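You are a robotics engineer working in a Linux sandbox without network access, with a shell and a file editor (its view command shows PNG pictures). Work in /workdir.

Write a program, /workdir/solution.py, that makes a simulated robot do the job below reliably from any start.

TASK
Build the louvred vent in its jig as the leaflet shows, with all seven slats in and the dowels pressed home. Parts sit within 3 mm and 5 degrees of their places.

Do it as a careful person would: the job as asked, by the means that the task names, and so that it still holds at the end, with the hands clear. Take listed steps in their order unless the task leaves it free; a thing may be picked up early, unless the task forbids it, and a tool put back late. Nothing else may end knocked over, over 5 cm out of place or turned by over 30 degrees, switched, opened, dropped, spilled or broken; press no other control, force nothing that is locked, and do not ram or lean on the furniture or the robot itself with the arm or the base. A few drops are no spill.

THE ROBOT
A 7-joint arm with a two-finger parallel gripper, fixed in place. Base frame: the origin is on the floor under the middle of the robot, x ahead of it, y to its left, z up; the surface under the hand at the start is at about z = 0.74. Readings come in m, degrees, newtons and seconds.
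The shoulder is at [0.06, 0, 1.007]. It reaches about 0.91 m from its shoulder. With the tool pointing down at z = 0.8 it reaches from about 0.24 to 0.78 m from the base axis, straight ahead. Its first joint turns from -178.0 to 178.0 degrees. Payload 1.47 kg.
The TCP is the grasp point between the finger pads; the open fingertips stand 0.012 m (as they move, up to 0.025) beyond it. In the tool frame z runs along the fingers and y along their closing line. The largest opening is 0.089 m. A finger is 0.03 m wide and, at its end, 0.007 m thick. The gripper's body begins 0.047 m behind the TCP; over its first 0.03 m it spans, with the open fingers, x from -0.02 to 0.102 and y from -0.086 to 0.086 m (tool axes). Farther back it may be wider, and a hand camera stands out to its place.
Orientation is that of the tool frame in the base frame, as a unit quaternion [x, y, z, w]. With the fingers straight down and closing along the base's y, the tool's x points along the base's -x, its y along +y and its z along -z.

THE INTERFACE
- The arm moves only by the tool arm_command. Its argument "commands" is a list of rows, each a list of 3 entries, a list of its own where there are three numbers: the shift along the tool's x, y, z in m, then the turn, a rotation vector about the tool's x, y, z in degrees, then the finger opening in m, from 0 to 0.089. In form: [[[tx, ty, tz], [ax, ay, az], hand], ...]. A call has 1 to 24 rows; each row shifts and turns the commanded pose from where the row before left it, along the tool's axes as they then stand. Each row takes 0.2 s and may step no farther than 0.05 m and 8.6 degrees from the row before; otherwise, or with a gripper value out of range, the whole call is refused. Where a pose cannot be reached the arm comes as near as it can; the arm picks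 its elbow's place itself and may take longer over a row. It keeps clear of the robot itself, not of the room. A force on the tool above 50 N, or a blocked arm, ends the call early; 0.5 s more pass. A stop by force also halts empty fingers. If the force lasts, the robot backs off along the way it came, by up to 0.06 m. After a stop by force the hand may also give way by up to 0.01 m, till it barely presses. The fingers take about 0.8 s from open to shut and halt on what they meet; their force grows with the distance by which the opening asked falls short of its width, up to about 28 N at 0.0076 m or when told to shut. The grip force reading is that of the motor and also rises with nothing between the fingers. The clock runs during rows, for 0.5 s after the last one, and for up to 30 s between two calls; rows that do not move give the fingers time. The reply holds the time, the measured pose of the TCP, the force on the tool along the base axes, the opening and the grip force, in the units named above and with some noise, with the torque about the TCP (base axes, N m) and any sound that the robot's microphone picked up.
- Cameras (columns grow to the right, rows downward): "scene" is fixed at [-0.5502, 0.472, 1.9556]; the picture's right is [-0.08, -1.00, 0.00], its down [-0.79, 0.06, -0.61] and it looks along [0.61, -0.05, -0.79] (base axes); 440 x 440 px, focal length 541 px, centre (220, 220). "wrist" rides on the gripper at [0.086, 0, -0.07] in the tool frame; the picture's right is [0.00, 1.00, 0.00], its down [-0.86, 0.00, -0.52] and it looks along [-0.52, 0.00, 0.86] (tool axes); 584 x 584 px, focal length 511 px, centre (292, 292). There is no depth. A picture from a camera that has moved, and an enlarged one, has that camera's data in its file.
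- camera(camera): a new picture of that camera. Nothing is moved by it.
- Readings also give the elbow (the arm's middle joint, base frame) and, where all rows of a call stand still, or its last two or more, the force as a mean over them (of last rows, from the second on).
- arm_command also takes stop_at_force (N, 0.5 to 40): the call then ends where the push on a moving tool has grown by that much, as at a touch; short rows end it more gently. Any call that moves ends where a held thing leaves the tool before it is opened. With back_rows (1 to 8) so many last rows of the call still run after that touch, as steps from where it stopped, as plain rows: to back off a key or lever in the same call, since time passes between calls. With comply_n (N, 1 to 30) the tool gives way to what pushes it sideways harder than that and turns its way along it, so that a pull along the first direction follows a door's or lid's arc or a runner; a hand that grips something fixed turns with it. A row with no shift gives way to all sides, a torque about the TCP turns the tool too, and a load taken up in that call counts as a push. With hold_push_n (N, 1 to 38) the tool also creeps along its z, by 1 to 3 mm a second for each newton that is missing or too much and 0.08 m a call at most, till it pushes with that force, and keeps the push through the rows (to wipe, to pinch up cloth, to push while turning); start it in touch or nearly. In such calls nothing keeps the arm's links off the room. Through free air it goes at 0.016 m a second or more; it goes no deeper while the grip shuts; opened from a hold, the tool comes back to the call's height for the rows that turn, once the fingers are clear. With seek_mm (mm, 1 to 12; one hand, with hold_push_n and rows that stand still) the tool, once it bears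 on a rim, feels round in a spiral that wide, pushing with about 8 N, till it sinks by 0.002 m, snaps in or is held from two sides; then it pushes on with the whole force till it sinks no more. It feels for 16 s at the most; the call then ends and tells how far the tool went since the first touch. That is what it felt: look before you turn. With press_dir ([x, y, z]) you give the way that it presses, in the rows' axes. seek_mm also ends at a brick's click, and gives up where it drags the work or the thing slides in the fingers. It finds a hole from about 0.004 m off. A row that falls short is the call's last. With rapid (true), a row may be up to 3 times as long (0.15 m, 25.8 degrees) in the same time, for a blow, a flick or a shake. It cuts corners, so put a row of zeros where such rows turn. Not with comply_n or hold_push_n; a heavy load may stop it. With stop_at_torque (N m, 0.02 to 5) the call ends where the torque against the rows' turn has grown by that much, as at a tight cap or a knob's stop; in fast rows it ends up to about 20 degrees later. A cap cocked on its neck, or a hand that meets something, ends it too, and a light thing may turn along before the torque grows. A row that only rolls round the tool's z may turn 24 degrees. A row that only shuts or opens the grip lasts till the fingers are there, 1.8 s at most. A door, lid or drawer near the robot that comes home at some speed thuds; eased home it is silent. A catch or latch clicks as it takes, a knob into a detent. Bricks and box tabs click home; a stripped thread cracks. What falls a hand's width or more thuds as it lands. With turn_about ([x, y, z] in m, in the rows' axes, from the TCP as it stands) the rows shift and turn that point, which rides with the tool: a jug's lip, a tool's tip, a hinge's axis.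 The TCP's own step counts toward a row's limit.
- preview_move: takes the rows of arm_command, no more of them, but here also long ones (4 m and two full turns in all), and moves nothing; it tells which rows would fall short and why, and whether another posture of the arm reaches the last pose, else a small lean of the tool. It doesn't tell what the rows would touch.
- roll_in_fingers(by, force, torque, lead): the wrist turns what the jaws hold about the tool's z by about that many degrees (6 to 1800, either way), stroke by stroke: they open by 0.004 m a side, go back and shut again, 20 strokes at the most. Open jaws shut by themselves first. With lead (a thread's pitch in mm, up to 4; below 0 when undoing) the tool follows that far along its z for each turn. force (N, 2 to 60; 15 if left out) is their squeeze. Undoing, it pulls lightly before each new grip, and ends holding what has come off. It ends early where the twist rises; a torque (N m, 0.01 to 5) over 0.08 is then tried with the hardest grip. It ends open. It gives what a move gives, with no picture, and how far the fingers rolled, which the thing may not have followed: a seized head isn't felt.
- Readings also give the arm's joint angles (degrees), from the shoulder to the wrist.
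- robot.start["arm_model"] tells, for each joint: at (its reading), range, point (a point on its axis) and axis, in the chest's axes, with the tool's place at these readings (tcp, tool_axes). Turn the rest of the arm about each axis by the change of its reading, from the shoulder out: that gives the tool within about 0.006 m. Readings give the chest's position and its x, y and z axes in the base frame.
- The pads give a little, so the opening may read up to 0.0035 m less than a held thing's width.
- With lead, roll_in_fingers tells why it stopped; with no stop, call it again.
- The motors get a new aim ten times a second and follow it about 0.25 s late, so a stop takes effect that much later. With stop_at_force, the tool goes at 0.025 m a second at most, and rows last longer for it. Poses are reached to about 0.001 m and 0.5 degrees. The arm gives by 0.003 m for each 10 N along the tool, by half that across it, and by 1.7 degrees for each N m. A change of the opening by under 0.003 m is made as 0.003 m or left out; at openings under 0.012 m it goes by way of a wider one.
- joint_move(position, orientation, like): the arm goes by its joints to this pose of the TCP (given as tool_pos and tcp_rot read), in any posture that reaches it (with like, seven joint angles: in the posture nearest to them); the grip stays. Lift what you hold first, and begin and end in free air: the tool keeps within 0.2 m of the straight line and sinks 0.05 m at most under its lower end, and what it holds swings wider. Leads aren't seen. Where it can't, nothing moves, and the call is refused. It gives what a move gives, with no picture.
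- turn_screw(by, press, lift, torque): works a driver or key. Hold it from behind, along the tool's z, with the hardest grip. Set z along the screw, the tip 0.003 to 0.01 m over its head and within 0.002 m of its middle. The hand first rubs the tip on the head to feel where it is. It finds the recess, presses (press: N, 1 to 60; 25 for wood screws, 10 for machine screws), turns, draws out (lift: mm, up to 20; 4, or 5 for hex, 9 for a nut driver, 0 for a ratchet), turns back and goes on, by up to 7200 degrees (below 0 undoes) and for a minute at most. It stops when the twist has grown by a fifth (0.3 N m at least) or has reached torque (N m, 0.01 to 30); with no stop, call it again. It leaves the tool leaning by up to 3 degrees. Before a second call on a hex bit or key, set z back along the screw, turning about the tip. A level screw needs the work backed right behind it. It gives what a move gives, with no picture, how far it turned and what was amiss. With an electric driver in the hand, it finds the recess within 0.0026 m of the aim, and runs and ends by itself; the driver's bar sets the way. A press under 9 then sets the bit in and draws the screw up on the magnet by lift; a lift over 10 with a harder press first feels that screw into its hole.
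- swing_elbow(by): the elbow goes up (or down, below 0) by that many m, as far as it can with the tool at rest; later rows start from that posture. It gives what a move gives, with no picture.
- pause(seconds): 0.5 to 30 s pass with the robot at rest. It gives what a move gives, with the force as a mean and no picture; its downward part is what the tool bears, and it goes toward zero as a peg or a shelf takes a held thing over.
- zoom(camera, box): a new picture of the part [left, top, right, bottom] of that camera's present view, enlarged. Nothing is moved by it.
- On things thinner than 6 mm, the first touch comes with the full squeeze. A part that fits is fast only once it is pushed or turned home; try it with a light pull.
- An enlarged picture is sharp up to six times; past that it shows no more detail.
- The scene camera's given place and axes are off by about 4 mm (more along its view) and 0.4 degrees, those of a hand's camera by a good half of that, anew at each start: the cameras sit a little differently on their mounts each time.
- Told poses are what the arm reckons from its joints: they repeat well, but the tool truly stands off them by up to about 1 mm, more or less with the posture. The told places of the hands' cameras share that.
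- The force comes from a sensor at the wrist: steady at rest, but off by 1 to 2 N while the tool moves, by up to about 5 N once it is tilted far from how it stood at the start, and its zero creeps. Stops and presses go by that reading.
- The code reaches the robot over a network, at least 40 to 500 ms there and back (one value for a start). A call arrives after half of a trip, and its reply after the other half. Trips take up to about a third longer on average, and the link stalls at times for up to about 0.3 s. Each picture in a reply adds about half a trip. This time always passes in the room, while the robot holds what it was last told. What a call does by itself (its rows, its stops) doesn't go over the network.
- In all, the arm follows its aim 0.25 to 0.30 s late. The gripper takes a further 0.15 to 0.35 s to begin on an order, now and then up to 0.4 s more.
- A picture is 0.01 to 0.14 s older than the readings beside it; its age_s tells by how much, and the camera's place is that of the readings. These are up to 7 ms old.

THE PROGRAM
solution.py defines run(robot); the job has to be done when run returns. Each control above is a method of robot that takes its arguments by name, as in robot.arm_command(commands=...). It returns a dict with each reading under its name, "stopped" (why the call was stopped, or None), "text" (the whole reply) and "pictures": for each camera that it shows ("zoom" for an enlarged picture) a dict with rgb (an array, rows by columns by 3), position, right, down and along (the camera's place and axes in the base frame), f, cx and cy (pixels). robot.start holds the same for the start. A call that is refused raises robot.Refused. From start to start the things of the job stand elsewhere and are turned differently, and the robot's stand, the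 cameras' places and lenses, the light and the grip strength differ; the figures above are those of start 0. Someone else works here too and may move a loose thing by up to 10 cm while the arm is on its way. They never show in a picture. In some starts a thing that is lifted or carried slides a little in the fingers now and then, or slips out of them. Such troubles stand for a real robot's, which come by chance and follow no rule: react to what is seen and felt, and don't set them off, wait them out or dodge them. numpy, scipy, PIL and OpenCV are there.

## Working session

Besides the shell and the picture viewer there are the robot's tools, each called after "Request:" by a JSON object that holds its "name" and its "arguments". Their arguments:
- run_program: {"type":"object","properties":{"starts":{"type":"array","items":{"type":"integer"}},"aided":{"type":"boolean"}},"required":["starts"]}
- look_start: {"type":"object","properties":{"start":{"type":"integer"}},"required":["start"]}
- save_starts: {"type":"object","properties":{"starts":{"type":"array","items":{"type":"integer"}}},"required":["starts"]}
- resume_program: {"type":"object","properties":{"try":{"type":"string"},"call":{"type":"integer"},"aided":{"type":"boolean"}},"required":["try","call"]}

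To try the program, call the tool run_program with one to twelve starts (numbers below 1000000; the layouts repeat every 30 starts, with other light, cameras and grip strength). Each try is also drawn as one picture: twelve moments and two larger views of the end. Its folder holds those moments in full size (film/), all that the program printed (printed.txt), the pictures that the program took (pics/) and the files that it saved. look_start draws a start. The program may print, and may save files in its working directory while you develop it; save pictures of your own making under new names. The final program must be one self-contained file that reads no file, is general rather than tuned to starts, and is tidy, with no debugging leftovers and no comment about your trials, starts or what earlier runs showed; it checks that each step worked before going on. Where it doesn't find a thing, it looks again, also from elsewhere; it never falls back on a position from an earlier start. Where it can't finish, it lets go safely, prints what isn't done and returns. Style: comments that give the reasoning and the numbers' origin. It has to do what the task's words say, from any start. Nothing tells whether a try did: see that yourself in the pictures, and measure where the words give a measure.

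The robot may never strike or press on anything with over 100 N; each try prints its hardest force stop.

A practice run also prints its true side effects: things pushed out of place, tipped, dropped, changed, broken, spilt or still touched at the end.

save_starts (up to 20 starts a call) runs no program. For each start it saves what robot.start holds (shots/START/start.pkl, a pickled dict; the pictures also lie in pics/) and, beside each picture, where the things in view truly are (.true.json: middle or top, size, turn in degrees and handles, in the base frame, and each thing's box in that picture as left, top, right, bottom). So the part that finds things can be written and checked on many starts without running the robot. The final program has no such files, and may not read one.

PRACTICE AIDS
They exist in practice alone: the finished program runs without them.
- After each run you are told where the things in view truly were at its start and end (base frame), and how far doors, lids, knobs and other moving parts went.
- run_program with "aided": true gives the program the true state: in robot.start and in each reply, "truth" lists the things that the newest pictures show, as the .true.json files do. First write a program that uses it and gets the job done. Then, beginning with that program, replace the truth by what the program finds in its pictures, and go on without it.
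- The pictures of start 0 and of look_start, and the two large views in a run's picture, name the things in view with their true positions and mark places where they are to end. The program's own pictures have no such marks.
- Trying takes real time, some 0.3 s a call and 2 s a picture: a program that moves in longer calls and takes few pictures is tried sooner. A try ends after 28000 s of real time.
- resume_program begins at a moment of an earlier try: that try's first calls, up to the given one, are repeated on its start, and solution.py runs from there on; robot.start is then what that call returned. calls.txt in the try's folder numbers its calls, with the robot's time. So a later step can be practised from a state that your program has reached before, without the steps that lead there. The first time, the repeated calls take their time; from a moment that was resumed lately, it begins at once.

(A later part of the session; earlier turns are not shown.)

```bash
cd /workdir && ls && cat src/e_find.py
```

```text
__pycache__
dev
pics
runs
shots
solution.py
src
src_bak17
src_bak25
src_bak28
src_bak30
src_bak33
src_bak35
src_bak41
start0


# ---------------------------------------------------------------------------- finding things

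class Thing:
    def __init__(self, kind, T, stray=False):
        self.kind, self.pose = kind, T
        self.stray = stray   # it has fallen and may lie any way up
        self.short = 0.0     # how far it stays before home, once it is built in

    @property
    def boxes(self):
        return [(self.pose, self.kind.half)]

    @property
    def play(self):
        """How far it may be off sideways when the fingers come in: a slat on end leans by 6 degrees in its slot."""
        return 0.013 if self.kind is SLAT and abs(self.pose[2, 0]) > 0.99 else 0

    def overlaps(self, boxes):
        core = self.kind.points * (1 - 2 * MM / self.kind.half)
        axis = np.outer(np.linspace(-0.9, 0.9, 40), self.kind.half * [1, 0, 0])
        return gap(apply(self.pose, np.vstack([core, axis])), boxes) < -0.5 * MM


def boxes_of(things):
    return [B for thing in things for B in thing.boxes]


def wood_like(rgb, red, camera):
    """Which of these balanced colours may be red wood, or pale wood.

    (G - B) / (G + B) is 0.14 or more in wood and 0.09 at most in the jig's brown plate. (R - G) / (R + G) is
    0.21 to 0.24 in red wood and 0.06 to 0.16 in pale; where red is overexposed it does not tell.
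    """
    r, g, b = np.moveaxis(rgb, -1, 0) + 1
    return ((g - b) / (g + b) > 0.115) & ((((r - g) / (r + g) > 0.185) == red) | (r > 250 * camera.gain[0]))


def wood_share(kind, T, half, pictures):
    """How much of the top of a box at T has this kind's colour."""
    u, v = np.meshgrid(np.linspace(-0.9, 0.9, 30), [-0.4, 0.14, 0.4])
    points = apply(T, np.dstack([u, v, np.ones_like(u)]) * half)
    rgb = np.vstack([picture.sample(points, np.eye(3)).reshape(-1, 3) for picture in pictures])
    rgb, camera = rgb[np.isfinite(rgb[:, 0])], pictures[0].camera
    return (wood_like(rgb, kind.red, camera) | (rgb[:, 0] > 249 * camera.gain[0])).mean() if len(rgb) else 0.0


def find_jig(pictures, level, shoulder):
    """The jig anywhere in reach, to a centimetre or so, or None."""
    plan = Plan(pictures, shift(z=level + PLATE + JIG_RIM_Z), (-0.3, 0.9), (-0.85, 0.85), 0.004, YELLOW)
    (score, T), = plan.search(JIG_RIMS, range(0, 180, 2), 1)
    if score < 0.42:   # other things reach about 0.35, the jig 0.55 and more
        return None
    away = T[:3, 0] @ (T[:3, 3] - shoulder) > 0
    return T @ turn('z', 0 if away else 180) @ shift(z=-JIG_RIM_Z)


def find_leaflet(pictures, bench, area):
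    """Its foot shows as a long bright edge just above the bench; so does the bench's front, which is left out."""
    foot = face_edges(rectangle((0, 0.1), (-0.21, 0.21)), 0)
    plan = Plan(pictures, bench @ shift(z=0.004), (0, area[0][1]), area[1], 0.003, BRIGHT)
    fits = [fit(LEAFLET_EDGES, T, pictures, [0.004, 0.012, 0.001, 0, 0.5, 1], BRIGHT)
            for _, T in plan.search(foot[foot[:, 0, 0] < 0.01], np.arange(-60, 61, 1.0), 8)]
    T, share, _ = max(fits, key=lambda result: result[1])
    return T if share > 0.55 else None


def right_way_round(kind, T, pictures, screens=()):
    """Whether a part that stands at T is as T says. Of a jamb's mouths 0.27 or more show then, else 0.04 at most."""
    return kind not in JAMB_SIDES or fit(jamb_mouths(JAMB_SIDES[kind]), T, pictures, np.zeros(6), RED, screens)[1] > 0.13


def jamb_like(T, pictures, spread):
    """Which jamb this is, its pose and the share of its edges that show."""
    guesses = [(kind, *fit(kind.edges, T @ turn('z', flip), pictures, spread, kind.tint)[:2])
               for kind, flip in itertools.product(JAMB_SIDES, (0, 180))]
    return max((guess for guess in guesses if right_way_round(*guess[:2], pictures)), key=lambda guess: guess[2],
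               default=(JAMBS[1], T, 0.0))


def candidates(kind, pictures, bench, area, height):
    """(score, thing) for what looks like this kind, standing with its middle at this height."""
    half = kind.half
    rim_z = 0 if kind is DOWEL else half[2] - (0.7 * MM if kind is SLAT else 0)
    rim = face_edges(rectangle((-half[0], half[0]), (-half[1], half[1])), 0, 0.002)
    step = min(10, np.degrees(0.0035 / half[:2].max()))
    plan = Plan(pictures, bench @ shift(z=height + rim_z), *area, 0.002, kind.tint)
    for score, T in plan.search(rim, np.arange(0, 180, step), 40):
        T = T @ shift(z=-rim_z)
        if score > 0.42 and wood_share(kind, T, half, pictures) > 0.8:
            yield score, Thing(kind, T)


def find_slat_block(slats, pictures, bench):
    """While it holds slats they hide much of it, so try it under them, slot by slot."""
    fits = []
    for slot in SLOTS:
        T = slats[0].pose @ shift(y=-slot)
        T[2, 3] = bench[2, 3] + SLAT_BLOCK.half[2]
        inside = sum(abs(apply(inv(T), slat.pose[:3, 3])[1]) < SLAT_BLOCK.half[1] for slat in slats)
        T, share, _ = fit(SLAT_BLOCK.edges, T, pictures, [0.002, 0.001, 0, 0, 0, 0.5], WOOD, boxes_of(slats))
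        fits.append((inside + share, T))
    return Thing(SLAT_BLOCK, max(fits, key=lambda result: result[0])[1])


def find_things(pictures, bench, area, wanted, taken):
    """The loose things on the bench. wanted tells how many of each kind; taken are boxes where none can be."""
    found, wanted = [], dict(wanted)
    for kinds in ((JAMBS[1], STRIP, RAIL), (SLAT, DOWEL_BLOCK, SLAT_BLOCK), (DOWEL,)):
        options = [option for kind in kinds for option in
                   candidates(kind, pictures, bench, area, kind.half[2] + (SLOT_FLOOR if kind is SLAT else 0))]
        for score, thing in sorted(options, key=lambda option: -option[0]):
            kind = thing.kind
            others = [other for other in found if {kind, other.kind} != {SLAT, SLAT_BLOCK}]
            if thing.overlaps(taken + boxes_of(others)):
                continue
            spread = [2 * MM, 2 * MM, 0, 0, 0, np.degrees(1.5 * MM / kind.half[:2].max())]
            if kind in JAMB_SIDES:
                thing.kind, thing.pose, share = jamb_like(thing.pose, pictures, spread)
            else:
                edges = SLAT_TOP if kind is SLAT else kind.edges
                thing.pose, share, _ = fit(edges, thing.pose, pictures, spread, kind.tint, taken + boxes_of(found))
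            # Look-alikes reach 0.8 among the red things and 1.2 among the pale; the real ones 1.2 and 1.35 or more.
            if wanted[thing.kind] and score + share > (1.0 if kind.red else 1.28):
                wanted[thing.kind] -= 1
                found.append(thing)
        slats = [thing for thing in found if thing.kind is SLAT]
        if slats and wanted[SLAT_BLOCK]:
            found.append(find_slat_block(slats, pictures, bench))
            wanted[SLAT_BLOCK] = 0
    return found


class Leftovers:
    """The wood in the pictures that no known thing accounts for, in which to find a part that has fallen.

    A pixel counts 1 if it may be such a part, -1 if it cannot be, and 0 if it may as well be something known.
    """

    def __init__(self, pictures, red, bench, alike, unlike):
        self.bench, self.views = bench, []
        alike = [(B, half + 1.5 * MM) for B, half in alike]
        top = placed(bench, [box(*BENCH, (-0.01, 0))])
        for picture in pictures:
            rgb = cv2.blur(picture.rgb, (3, 3))[::2, ::2] * picture.camera.gain
            rays = (np.indices(rgb.shape[:2]).reshape(2, -1)[::-1].T * 2 - picture.middle) / picture.f
            rays = np.c_[rays, np.ones(len(rays))] @ picture.pose[:3, :3].T
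            to_alike, to_unlike, to_bench = (first_hit(picture.pose[:3, 3], rays, boxes).reshape(rgb.shape[:2])
                                             for boxes in (alike, unlike, top))
            wood = wood_like(rgb, red, picture.camera) & (rgb[..., 0] - rgb[..., 2] > 25)
            known = (np.isfinite(to_alike) | np.isinf(to_bench)
                     | np.isfinite(to_unlike) & wood_like(rgb, not red, picture.camera))
            value = np.where(wood, 1 - known, -1) * np.isfinite(rgb[..., 0])
            self.views.append((picture, np.pad(value, 1), np.pad(np.min([to_alike, to_unlike, to_bench], 0), 1)))

    def values(self, points):
        """For each picture: its camera's place, the points' depths, and their counts, 0 where they are hidden."""
        for picture, value, free in self.views:
            column, row = np.moveaxis(np.clip(picture.pixels(points) / 2 + 1.5, 0, len(value) - 1).astype(int), -1, 0)
            eye = picture.pose[:3, 3]
            depth = np.maximum((points - eye) @ picture.pose[:3, 2], 0.05)
            yield eye, depth, value[row, column] * (depth < free[row, column] + 3 * MM)

    def cover(self, half, turns, places, samples):
        """For each pose of a box, the counts summed over its silhouettes; its largest face, 0.45 m off, makes one."""
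        normals = np.vstack([np.eye(3), -np.eye(3)])
        areas = half.prod() / np.tile(half, 2) / (half.prod() / half.min())
        faces = np.repeat(np.arange(6), np.ceil(samples * areas).astype(int))
        spread = (np.outer(np.arange(len(faces)), (0.8192, 0.6710, 0.5497)) % 1) * 2 - 1   # an even scatter
        points = np.where(normals[faces], normals[faces], spread) * half
        weights = (areas / np.bincount(faces))[faces]
        total = np.zeros(len(places))
        for eye, depth, value in self.values(points @ turns.transpose(0, 2, 1) + places[:, None]):
            toward = np.einsum('ti,tij->tj', eye - places, turns)
            shown = (np.maximum(toward @ normals.T - np.tile(half, 2), 0)[:, faces] * value)
            total += (shown * (0.45 / depth) ** 2 / depth) @ weights
        return total

    def search(self, half, guesses, anywhere=True):
        """The pose in which a box covers the most, near one of the guesses or anywhere on the bench, and that cover."""
        rng, poses = np.random.default_rng(0), [T @ turn('x', a) for T in guesses for a in range(0, 180, 15)]
        if anywhere:
            points = apply(self.bench, rng.uniform(*np.array([*BENCH, (0, 0.075)]).T, (400000, 3)))
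            values = np.array([value for *_, value in self.values(points)])
            points = points[(values.sum(0) > 1) & (values.sum(0) > 0.6 * np.abs(values).sum(0))]
            pairs = points[rng.integers(len(points), size=(30000, 2))] if len(points) else np.empty((0, 2, 3))
            length = np.linalg.norm(pairs[:, 1] - pairs[:, 0], axis=1)
            for a, b in pairs[(length > half[0] / 2) & (length < 2 * half[0])][:2500]:
                pitch = np.degrees(np.arcsin((a - b)[2] / np.linalg.norm(b - a)))
                poses.append(flat(*(a + b) / 2, heading(b - a)) @ turn('y', pitch) @ turn('x', rng.uniform(0, 180)))
        if not poses:
            return None, 0.0
        turns, places = np.array(poses)[:, :3, :3], np.array(poses)[:, :3, 3]
        spread = np.array([half[0] / 6, 0.006, 0.006, 0.35, 0.008 / half[0], 0.008 / half[0]])
        for scatter in np.r_[np.geomspace(1, 0.05, 16), 0]:
            places[:, 2] = np.maximum(places[:, 2], self.bench[2, 3] + np.abs(turns[:, 2]) @ half)
            cover = self.cover(half, turns, places, 36 if scatter > 0.4 else 200)
            count = 600 if scatter > 0.5 else 200
            best = np.resize(np.argsort(-cover)[:count // 15], count)
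            steps = rng.normal(size=(count, 6)) * spread * scatter * (rng.random((count, 6)) < 0.6)
            steps[:count // 15] = 0
            places = places[best] + np.einsum('tij,tj->ti', turns[best], steps[:, :3])
            turns = turns[best] @ Rotation.from_rotvec(steps[:, 3:]).as_matrix()
        return pose(turns[0], places[0]), cover.max()


def right_way_up(kind, T, pictures, screens):
    """Of the poses that fill the same box as T: the one that a jamb's marks show, else the most upright."""
    if kind is DOWEL:
        return T @ turn('x', np.degrees(np.arctan2(-T[2, 1], T[2, 2])))
    poses = [T @ twin for twin in HALF_TURNS]
    if kind not in JAMB_SIDES:
        return max(poses, key=lambda T: T[2, 2])
    fits = [fit(jamb_marks(JAMB_SIDES[kind]), T, pictures, [MM, 0, 0, 0, 0, 0], RED, screens) for T in poses]
    # The grain alone puts up to 0.4 of the marks on some edge, so only what goes beyond that counts.
    return poses[np.argmax([count * (1 - 0.4 / share) if share else -np.inf for _, share, count in fits])]


def settled(kind, T, level):
    """T made exact if it is that of a part lying on the bench."""
    heights = np.sort(apply(T, CORNERS * kind.half)[:, 2]) - level
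    if np.abs(heights[:4]).max() > 5 * MM or abs(T[2, 0]) > 0.5:   # the thinnest thing that it could rest on has 7 mm
        return T
    roll = turn('x', 90 * np.round(np.degrees(np.arctan2(T[2, 1], T[2, 2])) / 90))
    return flat(*T[:2, 3], level + np.abs(roll[2, :3]) @ kind.half, heading(T[:3, 0])) @ roll
```

```bash
cd /workdir && sed -n 1,420p src/g_build.py
```

```text
# ---------------------------------------------------------------------------- the job

TOLD_LEVEL = 0.74
SIDES, ENDS = {1: 'left', -1: 'right'}, {-1: 'near', 1: 'far'}
# The leaflet's steps in its order, as name: (kind, side, place along the jambs).
STEPS = {**{kind.name: (kind, side, 0) for side, kind in JAMBS.items()},
         **{f'{ENDS[end]} rail': (RAIL, 0, end * SOCKET_X) for end in ENDS},
         **{f'slat {i + 1}': (SLAT, 0, x) for i, x in enumerate(MOUTHS)},
         **{f'{ENDS[end]} {SIDES[side]} dowel': (DOWEL, side, end * HOLE_X) for side in SIDES for end in ENDS},
         **{f'{SIDES[side]} strip': (STRIP, side, 0) for side in SIDES}}


def view(target, bearing, tilt, distance):
    """The tool's pose for a picture of the target; the camera looks `tilt` from straight down toward `bearing`."""
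    return (shift(*target) @ turn('z', bearing) @ DOWN @ turn('y', tilt) @ turn('z', 90) @ shift(z=-distance)
            @ inv(WRIST_CAMERA))


class Builder:
    def __init__(self, robot):
        self.robot, self.arm, self.camera = robot, Arm(robot), Camera()
        self.kinematics = self.arm.kinematics
        self.planner = Planner(self.kinematics)
        self.level = TOLD_LEVEL
        self.jig = self.leaflet = None
        self.measured_up = False
        self.survey_shifts = itertools.cycle([(0, 0), (0.04, 0.04), (-0.04, -0.04), (0.04, -0.04)])
        self.loose, self.built, self.done = [], {}, set()
        self.tried = []                            # the hand's poses at the picks of the present step
        self.held = self.hold = self.grip = None   # the thing in the hand, its pose in the tool frame, its grip
        self.grain = None                          # the marks on it
        self.engaged = None                        # the seat whose guides it may be in

    # ------------------------------------------------------------------ what is where

    @property
    def bench(self):
        return self.jig @ shift(z=-PLATE)

    def fixtures(self):
        boxes = boxes_of(self.built.values())
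        if self.jig is not None:
            boxes += placed(self.jig, JIG_BOXES)
        if self.leaflet is not None:
            boxes += placed(self.leaflet, LEAFLET_BOXES)
        return boxes

    def room(self, but=None):
        """All that is known to stand about, with the robot's own foot."""
        foot = placed(pose(pos=self.kinematics.shoulder), [box((-0.06, 0.06), (-0.06, 0.06), (-0.27, -0.1))])
        return Room(foot + self.fixtures() + boxes_of(thing for thing in self.loose if thing is not but),
                    [] if self.jig is None else placed(self.bench, WALLS), self.level)

    def hand(self):
        """What it holds may have slid down by some millimetres."""
        if not self.held:
            return Hand(self.arm.opening)
        return Hand(self.grip.width, [(self.hold @ shift(*-by * self.grip.way), self.held.kind.half) for by in (0, 0.012)])

    def station(self, x):
        """The frame midway between the jambs, x along them."""
        left, right = (apply(self.built[JAMBS[side].name].pose, (x, 0, 0)) for side in (1, -1))
        return flat(*(left + right) / 2, heading(left - right) - 90)

    def seat(self, name):
        kind, side, x = STEPS[name]
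        both_ways = HALF_TURNS[:2]
        if kind in JAMB_SIDES:
            return Seat(name, kind, self.jig @ shift(0, side * JAMB_Y, kind.half[2]), [np.eye(4)], 0.0135, JAMB_ENTRY)
        if kind is RAIL:
            return Seat(name, kind, self.station(x) @ turn('z', 90), both_ways, 0.046, tight=0.02)
        if kind is SLAT:
            # The grooves fall away from the robot at 45 degrees and hold a slat's middle 21 mm under their mouths.
            frame = self.station(x + 0.021) @ shift(z=0.002) @ turn('y', -45) @ turn('z', 90)
            return Seat(name, kind, frame, both_ways, 0.0585, SLAT_ENTRY, least=0.041, most=0.029)
        top = self.built[JAMBS[side].name].pose @ shift(x, side * HOLE_Y, JAMB_HALF[2])
        if kind is STRIP:
            return Seat(name, kind, top @ shift(z=kind.half[2]), both_ways, 0.014)
        lies = [turn('z', a) @ turn('y', b) for a in range(0, 360, 30) for b in (90, -90)]
        return Seat(name, kind, top @ shift(z=kind.half[0] - HOLE_DEPTH), lies, HOLE_DEPTH, least=0.012, most=0.006, push=8,
                    tight=0.012)

    # ------------------------------------------------------------------ moving and looking

    def travel(self, goal, height=0.06):
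        """The tallest loose things, the slats in their block, stand 0.058 m high; go over them wherever they may be."""
        arm, q = self.arm, self.kinematics.solve(goal, strict=False)
        if q is None:
            raise NoWay('a pose is out of reach')
        room, hand = self.room(self.held), self.hand()
        poses = self.planner.route((arm.aim, arm.joints), (goal, q), room, hand, height)
        if poses is None and hand.lowest(arm.aim) < self.level + 0.1:
            self.rise(0.06)   # the arm may be too folded or stretched to lift the hand straight up
            poses = self.planner.route((arm.aim, arm.joints), (goal, q), room, hand, height)
        if poses is None:
            raise NoWay('no clear way was found')
        arm.move(*poses, step=0.03 if self.held else 0.045, degrees=8.4, rest=1)
        for step in self.planner.swing(arm.joints, arm.joints if self.held else q, room, hand):
            arm.take_posture(step)

    def rise(self, by):
        """Feel the way up, and a little toward an easy reach; a stretched arm cannot go straight up at all."""
        arm, at = self.arm, self.arm.aim[:3, 3]
        inward = turn('z', self.kinematics.bearing(at))[:3, 0] * np.sign(0.45 - self.kinematics.radius(at))
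        shares = (0.4, 0.8) if arm.joints[3] < STRAIGHT + 22 else (0, 0.25)
        arm.follow([shift(*inward * by * share) @ raised(arm.aim, up) for share, up in zip(shares, (by / 2, by))],
                   step=0.005, stop_at_force=6)

    def snap(self):
        picture = Picture(self.robot.camera(camera='wrist')['pictures']['wrist'], self.camera)
        picture.cover(placed(picture.tool, finger_boxes(self.arm.reply['width'])), 1.5 * MM)
        return picture

    def look_from(self, views, height):
        """A picture from the first of these poses that the arm reaches with ease, or None."""
        room, hand = self.room(), Hand(OPEN)
        self.arm.opening = OPEN
        for T in views:
            q = self.planner.posture(T, room)
            if q is not None and self.kinematics.strain(q) < 0.5 and room.gap(T, hand) > 0.03:
                with contextlib.suppress(NoWay):
                    self.travel(T, height)
                    return self.snap()
        return None

    def look_down_on(self, targets):
        """Pictures from 0.45 m up, which keeps the hand above the leaflet."""
        if abs(wrap(self.kinematics.bearing(targets[-1]) - self.arm.joints[0])) < abs(
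                wrap(self.kinematics.bearing(targets[0]) - self.arm.joints[0])):
            targets = targets[::-1]
        pictures = [self.look_from((view(target, self.kinematics.bearing(target), tilt, 0.45 / np.cos(np.radians(tilt)))
                                    for tilt in (0, 10, -10, 20, -20, 30, -31, 40)), 0.28) for target in targets]
        if not any(pictures):
            raise Trouble('the hand cannot get over the bench')
        return [picture for picture in pictures if picture]

    def look_round_jig(self, sides):
        """Pictures that each hold the whole jig, from these bearings in its frame."""
        ahead = heading(self.jig[:3, 0])
        pictures = [self.look_from((view(self.jig[:3, 3], ahead + side + off, tilt, 0.33) for off in (0, 20, -20)
                                    for tilt in ((-25, -15) if side else (5, -5, -15))), 0.14) for side in sides]
        return [picture for picture in pictures if picture]

    def look_round_part(self, kind, T):
        """Pictures that each hold the whole part, from its four sides."""
        distance = np.clip(2.4 * kind.half[0], 0.22, 0.34)
        pictures = [self.look_from((view(T[:3, 3], heading(T[:3, 0]) + side + off, tilt, distance) for off, tilt in
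                                    ((0, -25), (25, -25), (-25, -25), (180, 20), (0, -12), (180, 8))), 0.16)
                    for side in (90, 0, -90, 180)]
        return [picture for picture in pictures if picture]

    def survey(self):
        """Pictures of all the bench in reach, each time from other places."""
        x, y = next(self.survey_shifts)
        return self.look_down_on([apply(self.bench, (x + across, y + along, 0)) for along, order in
                                  ((-0.42, 1), (-0.14, -1), (0.14, 1), (0.42, -1)) for across in (-0.05, 0.2)[::order]])

    def find_jig(self):
        """First in the fixed camera's picture, else in a sweep of the wrist camera."""
        shoulder = self.kinematics.shoulder
        self.jig = find_jig([Picture(self.robot.start['pictures']['scene'], Camera())], self.level, shoulder)
        for radius in (0.45, 0.55):
            if self.jig is None:
                arc = [apply(flat(*shoulder[:2], self.level, a), (radius, 0, 0)) for a in range(-75, 76, 25)]
                self.jig = find_jig(self.look_down_on(arc), self.level, shoulder)
        if self.jig is None:
            raise Trouble('the jig was not found')

    def feel_plate(self):
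        """Pictures can't well tell the plate's height from the camera's own, so touch the plate."""
        arm = self.arm
        arm.opening = 0
        home = flat(*self.jig[:3, 3], self.kinematics.bearing(self.jig[:3, 3])) @ DOWN @ shift(z=-tip(0))
        self.travel(raised(home, 0.03))
        if not arm.follow([raised(home, -0.02)], step=0.004, stop_at_force=3):
            raise Trouble('the jig\'s plate was not felt')
        self.jig = raised(self.jig, arm.measured[2, 3] - home[2, 3])
        self.level = self.jig[2, 3] - PLATE
        arm.move(raised(home, 0.04))

    def calibrate(self):
        """The jig's place and the wrist camera's mounting, from the screws seen from three sides."""
        pictures = []
        for sides in ((90, 0, -90), (-60, 30, 120)):
            pictures += self.look_round_jig(sides)
            self.camera.error = np.eye(4)
            (_, T), = Plan(pictures, self.jig @ shift(z=JIG_RIM_Z), (-0.25, 0.25), (-0.2, 0.2), 0.003).search(
                JIG_RIMS, np.arange(-4, 5), 1)
            T, _, _ = fit(JIG_RIMS, T, pictures, [0.004, 0.004, 0, 0, 0, 1],
                          camera_spread=[0.004, 0.004, 0.004, 0.3, 0.3, 0.3])
            T = T @ shift(z=-JIG_RIM_Z)
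            stops = apply(T, [[(x, y, 0.0135) for y in np.linspace(-0.06, 0.06, 25)] for x in (-0.159, 0.159)])
            colours = np.vstack([picture.sample(stops, np.eye(3)).reshape(-1, 3) for picture in pictures])
            self.camera.gain *= JIG_WOOD / np.nanmedian(colours, 0)
            for _ in range(3):
                T, share, count = fit(JIG_SCREWS, T, pictures, [0.002, 0.002, 0, 0, 0, 0.5],
                                      camera_spread=[0.002, 0.002, 0.002, 0.3, 0.3, 0.3])
            if share > 0.5 and count > 150:
                self.jig = T
                return
        raise Trouble('the jig could not be measured')

    def take_stock(self, needed, pictures=None):
        """Find what is not built in. For the kinds that are needed now, seek fallen parts too and look twice."""
        wanted = {kind: kind.count - sum(thing.kind is kind for thing in self.built.values()) for kind in KINDS}
        pictures, before = pictures or self.survey(), self.loose

        def missing(kind):
            return wanted[kind] - sum(thing.kind is kind for thing in self.loose)

        for last in (False, True):
            leaflet = find_leaflet(pictures, self.bench, AREA)
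            self.leaflet = self.leaflet if leaflet is None else leaflet
            self.loose = find_things(pictures, self.bench, AREA, wanted, self.fixtures())
            # What does not show again may be hidden by a fallen part. It stays listed and is checked when its turn comes.
            for thing in sorted(before, key=lambda thing: thing.stray):
                twins = boxes_of(other for other in self.loose if other.kind is thing.kind)
                if missing(thing.kind) and (thing.kind not in needed if thing.stray else
                                            gap(apply(thing.pose, thing.kind.points), twins) > 0.018):
                    self.loose.append(thing)
            for kind in needed:
                guesses = [thing.pose for thing in before if thing.kind is kind and thing.stray]
                while missing(kind) and (last or guesses) and self.find_fallen(kind, pictures, guesses):
                    pass
            if last or self.leaflet is not None and not any(missing(kind) for kind in needed):
                return
            pictures = pictures + self.survey()

    def find_fallen(self, kind, pictures, guesses):
        """Look for a part that may lie any way up, first in the survey and then from close by; returns whether it is found."""
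        known = self.loose + list(self.built.values())
        alike = boxes_of(thing for thing in known if thing.kind.red == kind.red)
        alike += [] if self.leaflet is None else placed(self.leaflet, LEAFLET_BOXES)   # its drawings have the parts' colours
        unlike = boxes_of(thing for thing in known if thing.kind.red != kind.red) + placed(self.jig, JIG_BOXES[:1])
        (unlike if kind.red else alike).extend(placed(self.jig, JIG_BOXES[1:]))
        screens, swing = alike + unlike, np.degrees(2 * MM / kind.half)
        T, cover = Leftovers(pictures, kind.red, self.bench, alike, unlike).search(kind.half, guesses)
        # A part that lies on others of its colour hardly stands out from above, so also look where it was lost.
        for T in [T] * int(cover > 0.3) + guesses[:1]:
            pictures = pictures + self.look_round_part(kind, T)
            T, cover = Leftovers(pictures, kind.red, self.bench, alike, unlike).search(kind.half, [T] + guesses)
            if cover < 0.5:
                continue
            for _ in range(2):
                T, share, _ = fit(balanced(kind.outline, 4), T, pictures,
                                  [0.004, 0.002, 0.002, min(swing[1:]), swing[0], swing[0]], kind.tint, screens)
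            if share > 0.53:   # true parts reach 0.6 and more, look-alikes 0.47
                self.loose.append(Thing(kind, right_way_up(kind, settled(kind, T, self.level), pictures, screens), stray=True))
                return True
        return False

    def look_into_jig(self, side):
        """A picture from the left (1) or the right; the jambs, which the jig leaves some play, are measured anew."""
        pictures = self.look_round_jig([90 * side]) or self.look_round_jig([0])
        if not pictures:
            raise Trouble('the jig cannot be looked into')
        for side, kind in JAMBS.items():
            if kind.name in self.built:
                jamb = self.built[kind.name]
                T, share, count = fit(jamb_top(side), jamb.pose, pictures, [0.0012, 0.0012, 0, 0, 0, 0.3], RED,
                                      boxes_of(thing for thing in self.built.values() if thing.kind in (DOWEL, STRIP)))
                if share > 0.4 and count > 100:
                    jamb.pose = T
        return pictures

    def see_seated(self, seat, pictures):
        """How far the seat's part shows from home along its way in, or None where it does not show there."""
        kind, home = seat.kind, seat.frame @ seat.lies[0]
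        screens = placed(self.jig, JIG_BOXES) + boxes_of(thing for name, thing in self.built.items() if name != seat.name)
        # Only a slat's way in runs across the view; the depth of the other parts is felt.
        edges, spread = ((SLAT_TOP, [0.0003, 0.0003, 0.008, 0, 0.5, 0.1]) if kind is SLAT else
                         (kind.edges, [0.001, 0.001, 0.001, 0, 0, 0.3]))
        T, share, count = fit(edges, home, pictures, spread, kind.tint, screens)
        return seat.error(T)[0] if share > 0.4 and count > 8 and right_way_round(kind, T, pictures, screens) else None

    # ------------------------------------------------------------------ picking up

    def hover(self, T, way):
        over = self.planner.lookout(T, way, self.room())
        if over is None:
            raise Trouble('there is no room for the hand')
        self.arm.opening = OPEN
        self.travel(over)

    def see_part(self, thing, grip):
        """Measure a loose part's pose anew from where the hand is about to take it."""
        kind, face = thing.kind, thing.pose @ grip.face
        picture = self.snap()
        if face[2, 2] > 0.9999:          # it lies flat
            spread = [0.0025, 0.002, 0, 0, 0, min(5, np.degrees(0.0015 / kind.half[0]))]
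        elif abs(face[2, 0]) > 0.9999:   # it stands on end
            spread = [0, 0.0025, 0.0025, 3, 0.5, 3]
        else:
            spread = [0.002, 0.002, 0.0015, 2, 1, 1]
        screens = self.room(thing).boxes
        found = fit_closely(grip.edges, face, picture, spread, kind.tint, screens)
        if found is None and thing.stray:   # the grip on a fallen part may leave neither of its ends in view
            found = fit_closely(grip.edges, face, picture, [0, *spread[1:]], kind.tint, screens)
        if (found is None or wood_share(kind, found, grip.half, [picture]) < 0.8
                or thing.pose[2, 2] > 0.9 and not right_way_round(kind, found @ inv(grip.face), [picture], screens)):
            thing.stray = True
            raise Trouble(f'the {kind.name} is not where it was')
        thing.pose = found @ inv(grip.face)
        self.grain = Grain(picture, found, grip.half) if kind.red else None

    def pick(self, thing, grip):
        arm, kind = self.arm, thing.kind
        self.tried.append(thing.pose @ grip.tool)
        self.hover(thing.pose @ grip.tool, thing.pose[:3, :3] @ grip.way)
        if not thing.play:
            self.see_part(thing, grip)
        at, way = thing.pose @ grip.tool, thing.pose[:3, :3] @ grip.way
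        wide = grip.width + SPARE + 2 * thing.play
        arm.set_fingers(wide)
        sunk, over = 0.0, shift(*0.03 * way) @ at
        if way[2] > 0.9999 and bare_hand(grip.width).lowest(at) < self.level + 2 * MM:
            # The pads have to reach nearly down to the bench, so they feel for it.
            touched = arm.follow([over, raised(at, 0.004)], step=0.005, stop_at_force=4) or arm.follow(
                [raised(at, -0.008)], step=0.001, stop_at_force=3)
            arm.follow([raised(arm.aim, -0.001)], rest=1)   # at a stop the hand may have backed off the bench
            sunk = self.level - Hand(arm.opening).lowest(arm.measured)
            blocked = not touched or abs(sunk) > 3.5 * MM
            if not blocked:
                at = raised(at, -sunk)
                arm.move(at)
        else:
            blocked = arm.follow([over, at], step=0.005, stop_at_force=5)
            if blocked and apart(arm.measured, at)[0] < 2.5 * MM:   # the pads have met what the part lies on
                at, blocked = shift(*0.8 * MM * way) @ arm.measured, False
                arm.move(at)
        if blocked:
            arm.follow([over])
            raise Trouble(f'the fingers met something beside the {kind.name}')
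        tool = raised(arm.measured, sunk)
        if not -4 * MM < arm.set_fingers(0) - grip.width < 1.5 * MM:
            arm.set_fingers(wide)
            arm.follow([over])
            raise Trouble(f'the fingers did not close on the {kind.name}')
        # The pads centre the part and square it; its place along them stays as it was seen.
        hold = inv(tool) @ thing.pose
        square = inv(grip.tool)[:3, :3]
        swivel = np.degrees(rotvec(pose(hold[:3, :3] @ square.T))[1])
        self.held, self.grip = thing, grip
        self.hold = pose(turn('y', swivel)[:3, :3] @ square, hold[:3, 3] * [1, 0, 1])
        self.loose.remove(thing)
        arm.move(raised(at, 0.022), step=0.005, stop_at_force=15)

    def holds(self):
        return self.held is not None and self.arm.reply['width'] > self.grip.width - 4 * MM

    def see_hold(self, picture):
        """Measure how the part lies in the fingers, where it can slide and swivel; returns whether it was seen.

        The camera lies in the plane of these moves, so it tells them apart by how wide the part shows,
        and red wood also by its grain.
        """
        kind, grip, pivot = self.held.kind, self.grip, shift(*self.grip.pivot)
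        if not self.holds():
            raise Trouble(f'the {kind.name} slipped out of the fingers')
        guess, found, spreads = picture.tool @ self.hold @ grip.face, None, [(3, 4, 2), (4, 6, 6)]
        if kind.red:
            T, match = self.grain.locate(picture, guess, grip.pivot)
            # True matches mostly reach 0.6. False ones reach 0.57 far off, where the grain shows small.
            if match > 0.52 + apart(T, guess)[0] / 0.2:
                guess, found, spreads = T, T, [(1, 1, 1)]
        least = 0.65 if kind is SLAT else 0.4   # one long edge, which gives 0.5, also fits a slat that has swivelled
        for along, down, swivel in spreads:
            T = fit_closely(moved(inv(pivot), grip.edges), guess @ pivot, picture,
                            [along * MM, 0.5 * MM, down * MM, 0.2, swivel, 0.2], kind.tint, self.fixtures(), least)
            if T is not None:
                found = T @ inv(pivot)
                break
        if found is not None:
            self.hold = inv(picture.tool) @ found @ inv(grip.face)
            self.grain = Grain(picture, found, grip.half) if kind.red else None
        return found is not None

    # ------------------------------------------------------------------ building in

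    def see_frame(self, picture):
        """Where the jambs show from this very posture, as a small move of the whole frame."""
        if not all(kind.name in self.built for kind in JAMBS.values()):
            return np.eye(4)
        centre = picture.tool @ self.hold
        picture.cover([(centre, self.held.kind.half)], 1.5 * MM)
        centre = pose(pos=centre[:3, 3])
        edges = np.vstack([moved(inv(centre) @ self.built[kind.name].pose, jamb_top(side)) for side, kind in JAMBS.items()])
        screens = boxes_of(thing for thing in self.built.values() if thing.kind in (DOWEL, STRIP))
        T, share, count = fit(edges, centre, [picture], [0.0022, 0.0022, 0.0015, 0, 0, 0.2], RED, screens)
        return T @ inv(centre) if share > 0.35 and count > 15 else np.eye(4)

    def before(self, seat, lie):
        """The hand's pose for a picture of the held part together with its guides."""
        T = seat.backed(seat.frame @ lie @ inv(self.hold), seat.travel + 0.015)
        if seat.kind is STRIP:   # it would hide its dowels, so look from beside them
            return shift(*0.035 * np.sign(apply(inv(self.jig), seat.frame[:3, 3])[1]) * self.jig[:3, 1]) @ T
        ahead = np.sign(T[:3, 0] @ seat.frame[:3, 0]) * seat.frame[:3, 0]
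        if seat.kind is RAIL:    # its tail shows best over the dark plate
            return shift(*-0.025 * ahead) @ T
        if seat.kind is SLAT:    # its end has to show over the jamb, as pale things may lie beyond that
            eye = (T @ WRIST_CAMERA)[:3, 3] - seat.frame[:3, 3]
            end = SLAT_HALF[0] * ahead + (seat.travel + 0.015 + SLAT_HALF[2]) * seat.frame[:3, 2]
            behind = end + (end - eye) * (JAMB_HALF[2] - end[2]) / (end - eye)[2]
            return shift(*np.clip(JAMB_Y - behind @ ahead, -0.05, 0) * ahead) @ T
        return T

    def enter(self, seat, lie, drift, aim):
        """One try at the seat; returns whether the part is in."""
        arm = self.arm
        frame, tool = drift @ seat.frame @ shift(aim[0] * MM, aim[1] * MM), lie @ inv(self.hold)
        home = frame @ tool
        short = self.planner.release(seat, seat.frame @ tool, self.room(), self.grip, least=0)
        if short is None:
            raise Trouble(f'the {seat.name} has slid too far in the fingers')
        first, *others = (frame @ station @ tool for station in seat.stations(1 if tool[0, 0] > 0 else -1, aim[2]))
        arm.move(*[seat.backed(first, 0.008)] * 2, first, step=0.012, rest=2)
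        idle = np.array([arm.reply['ft_force'], arm.reply['torque']])
```

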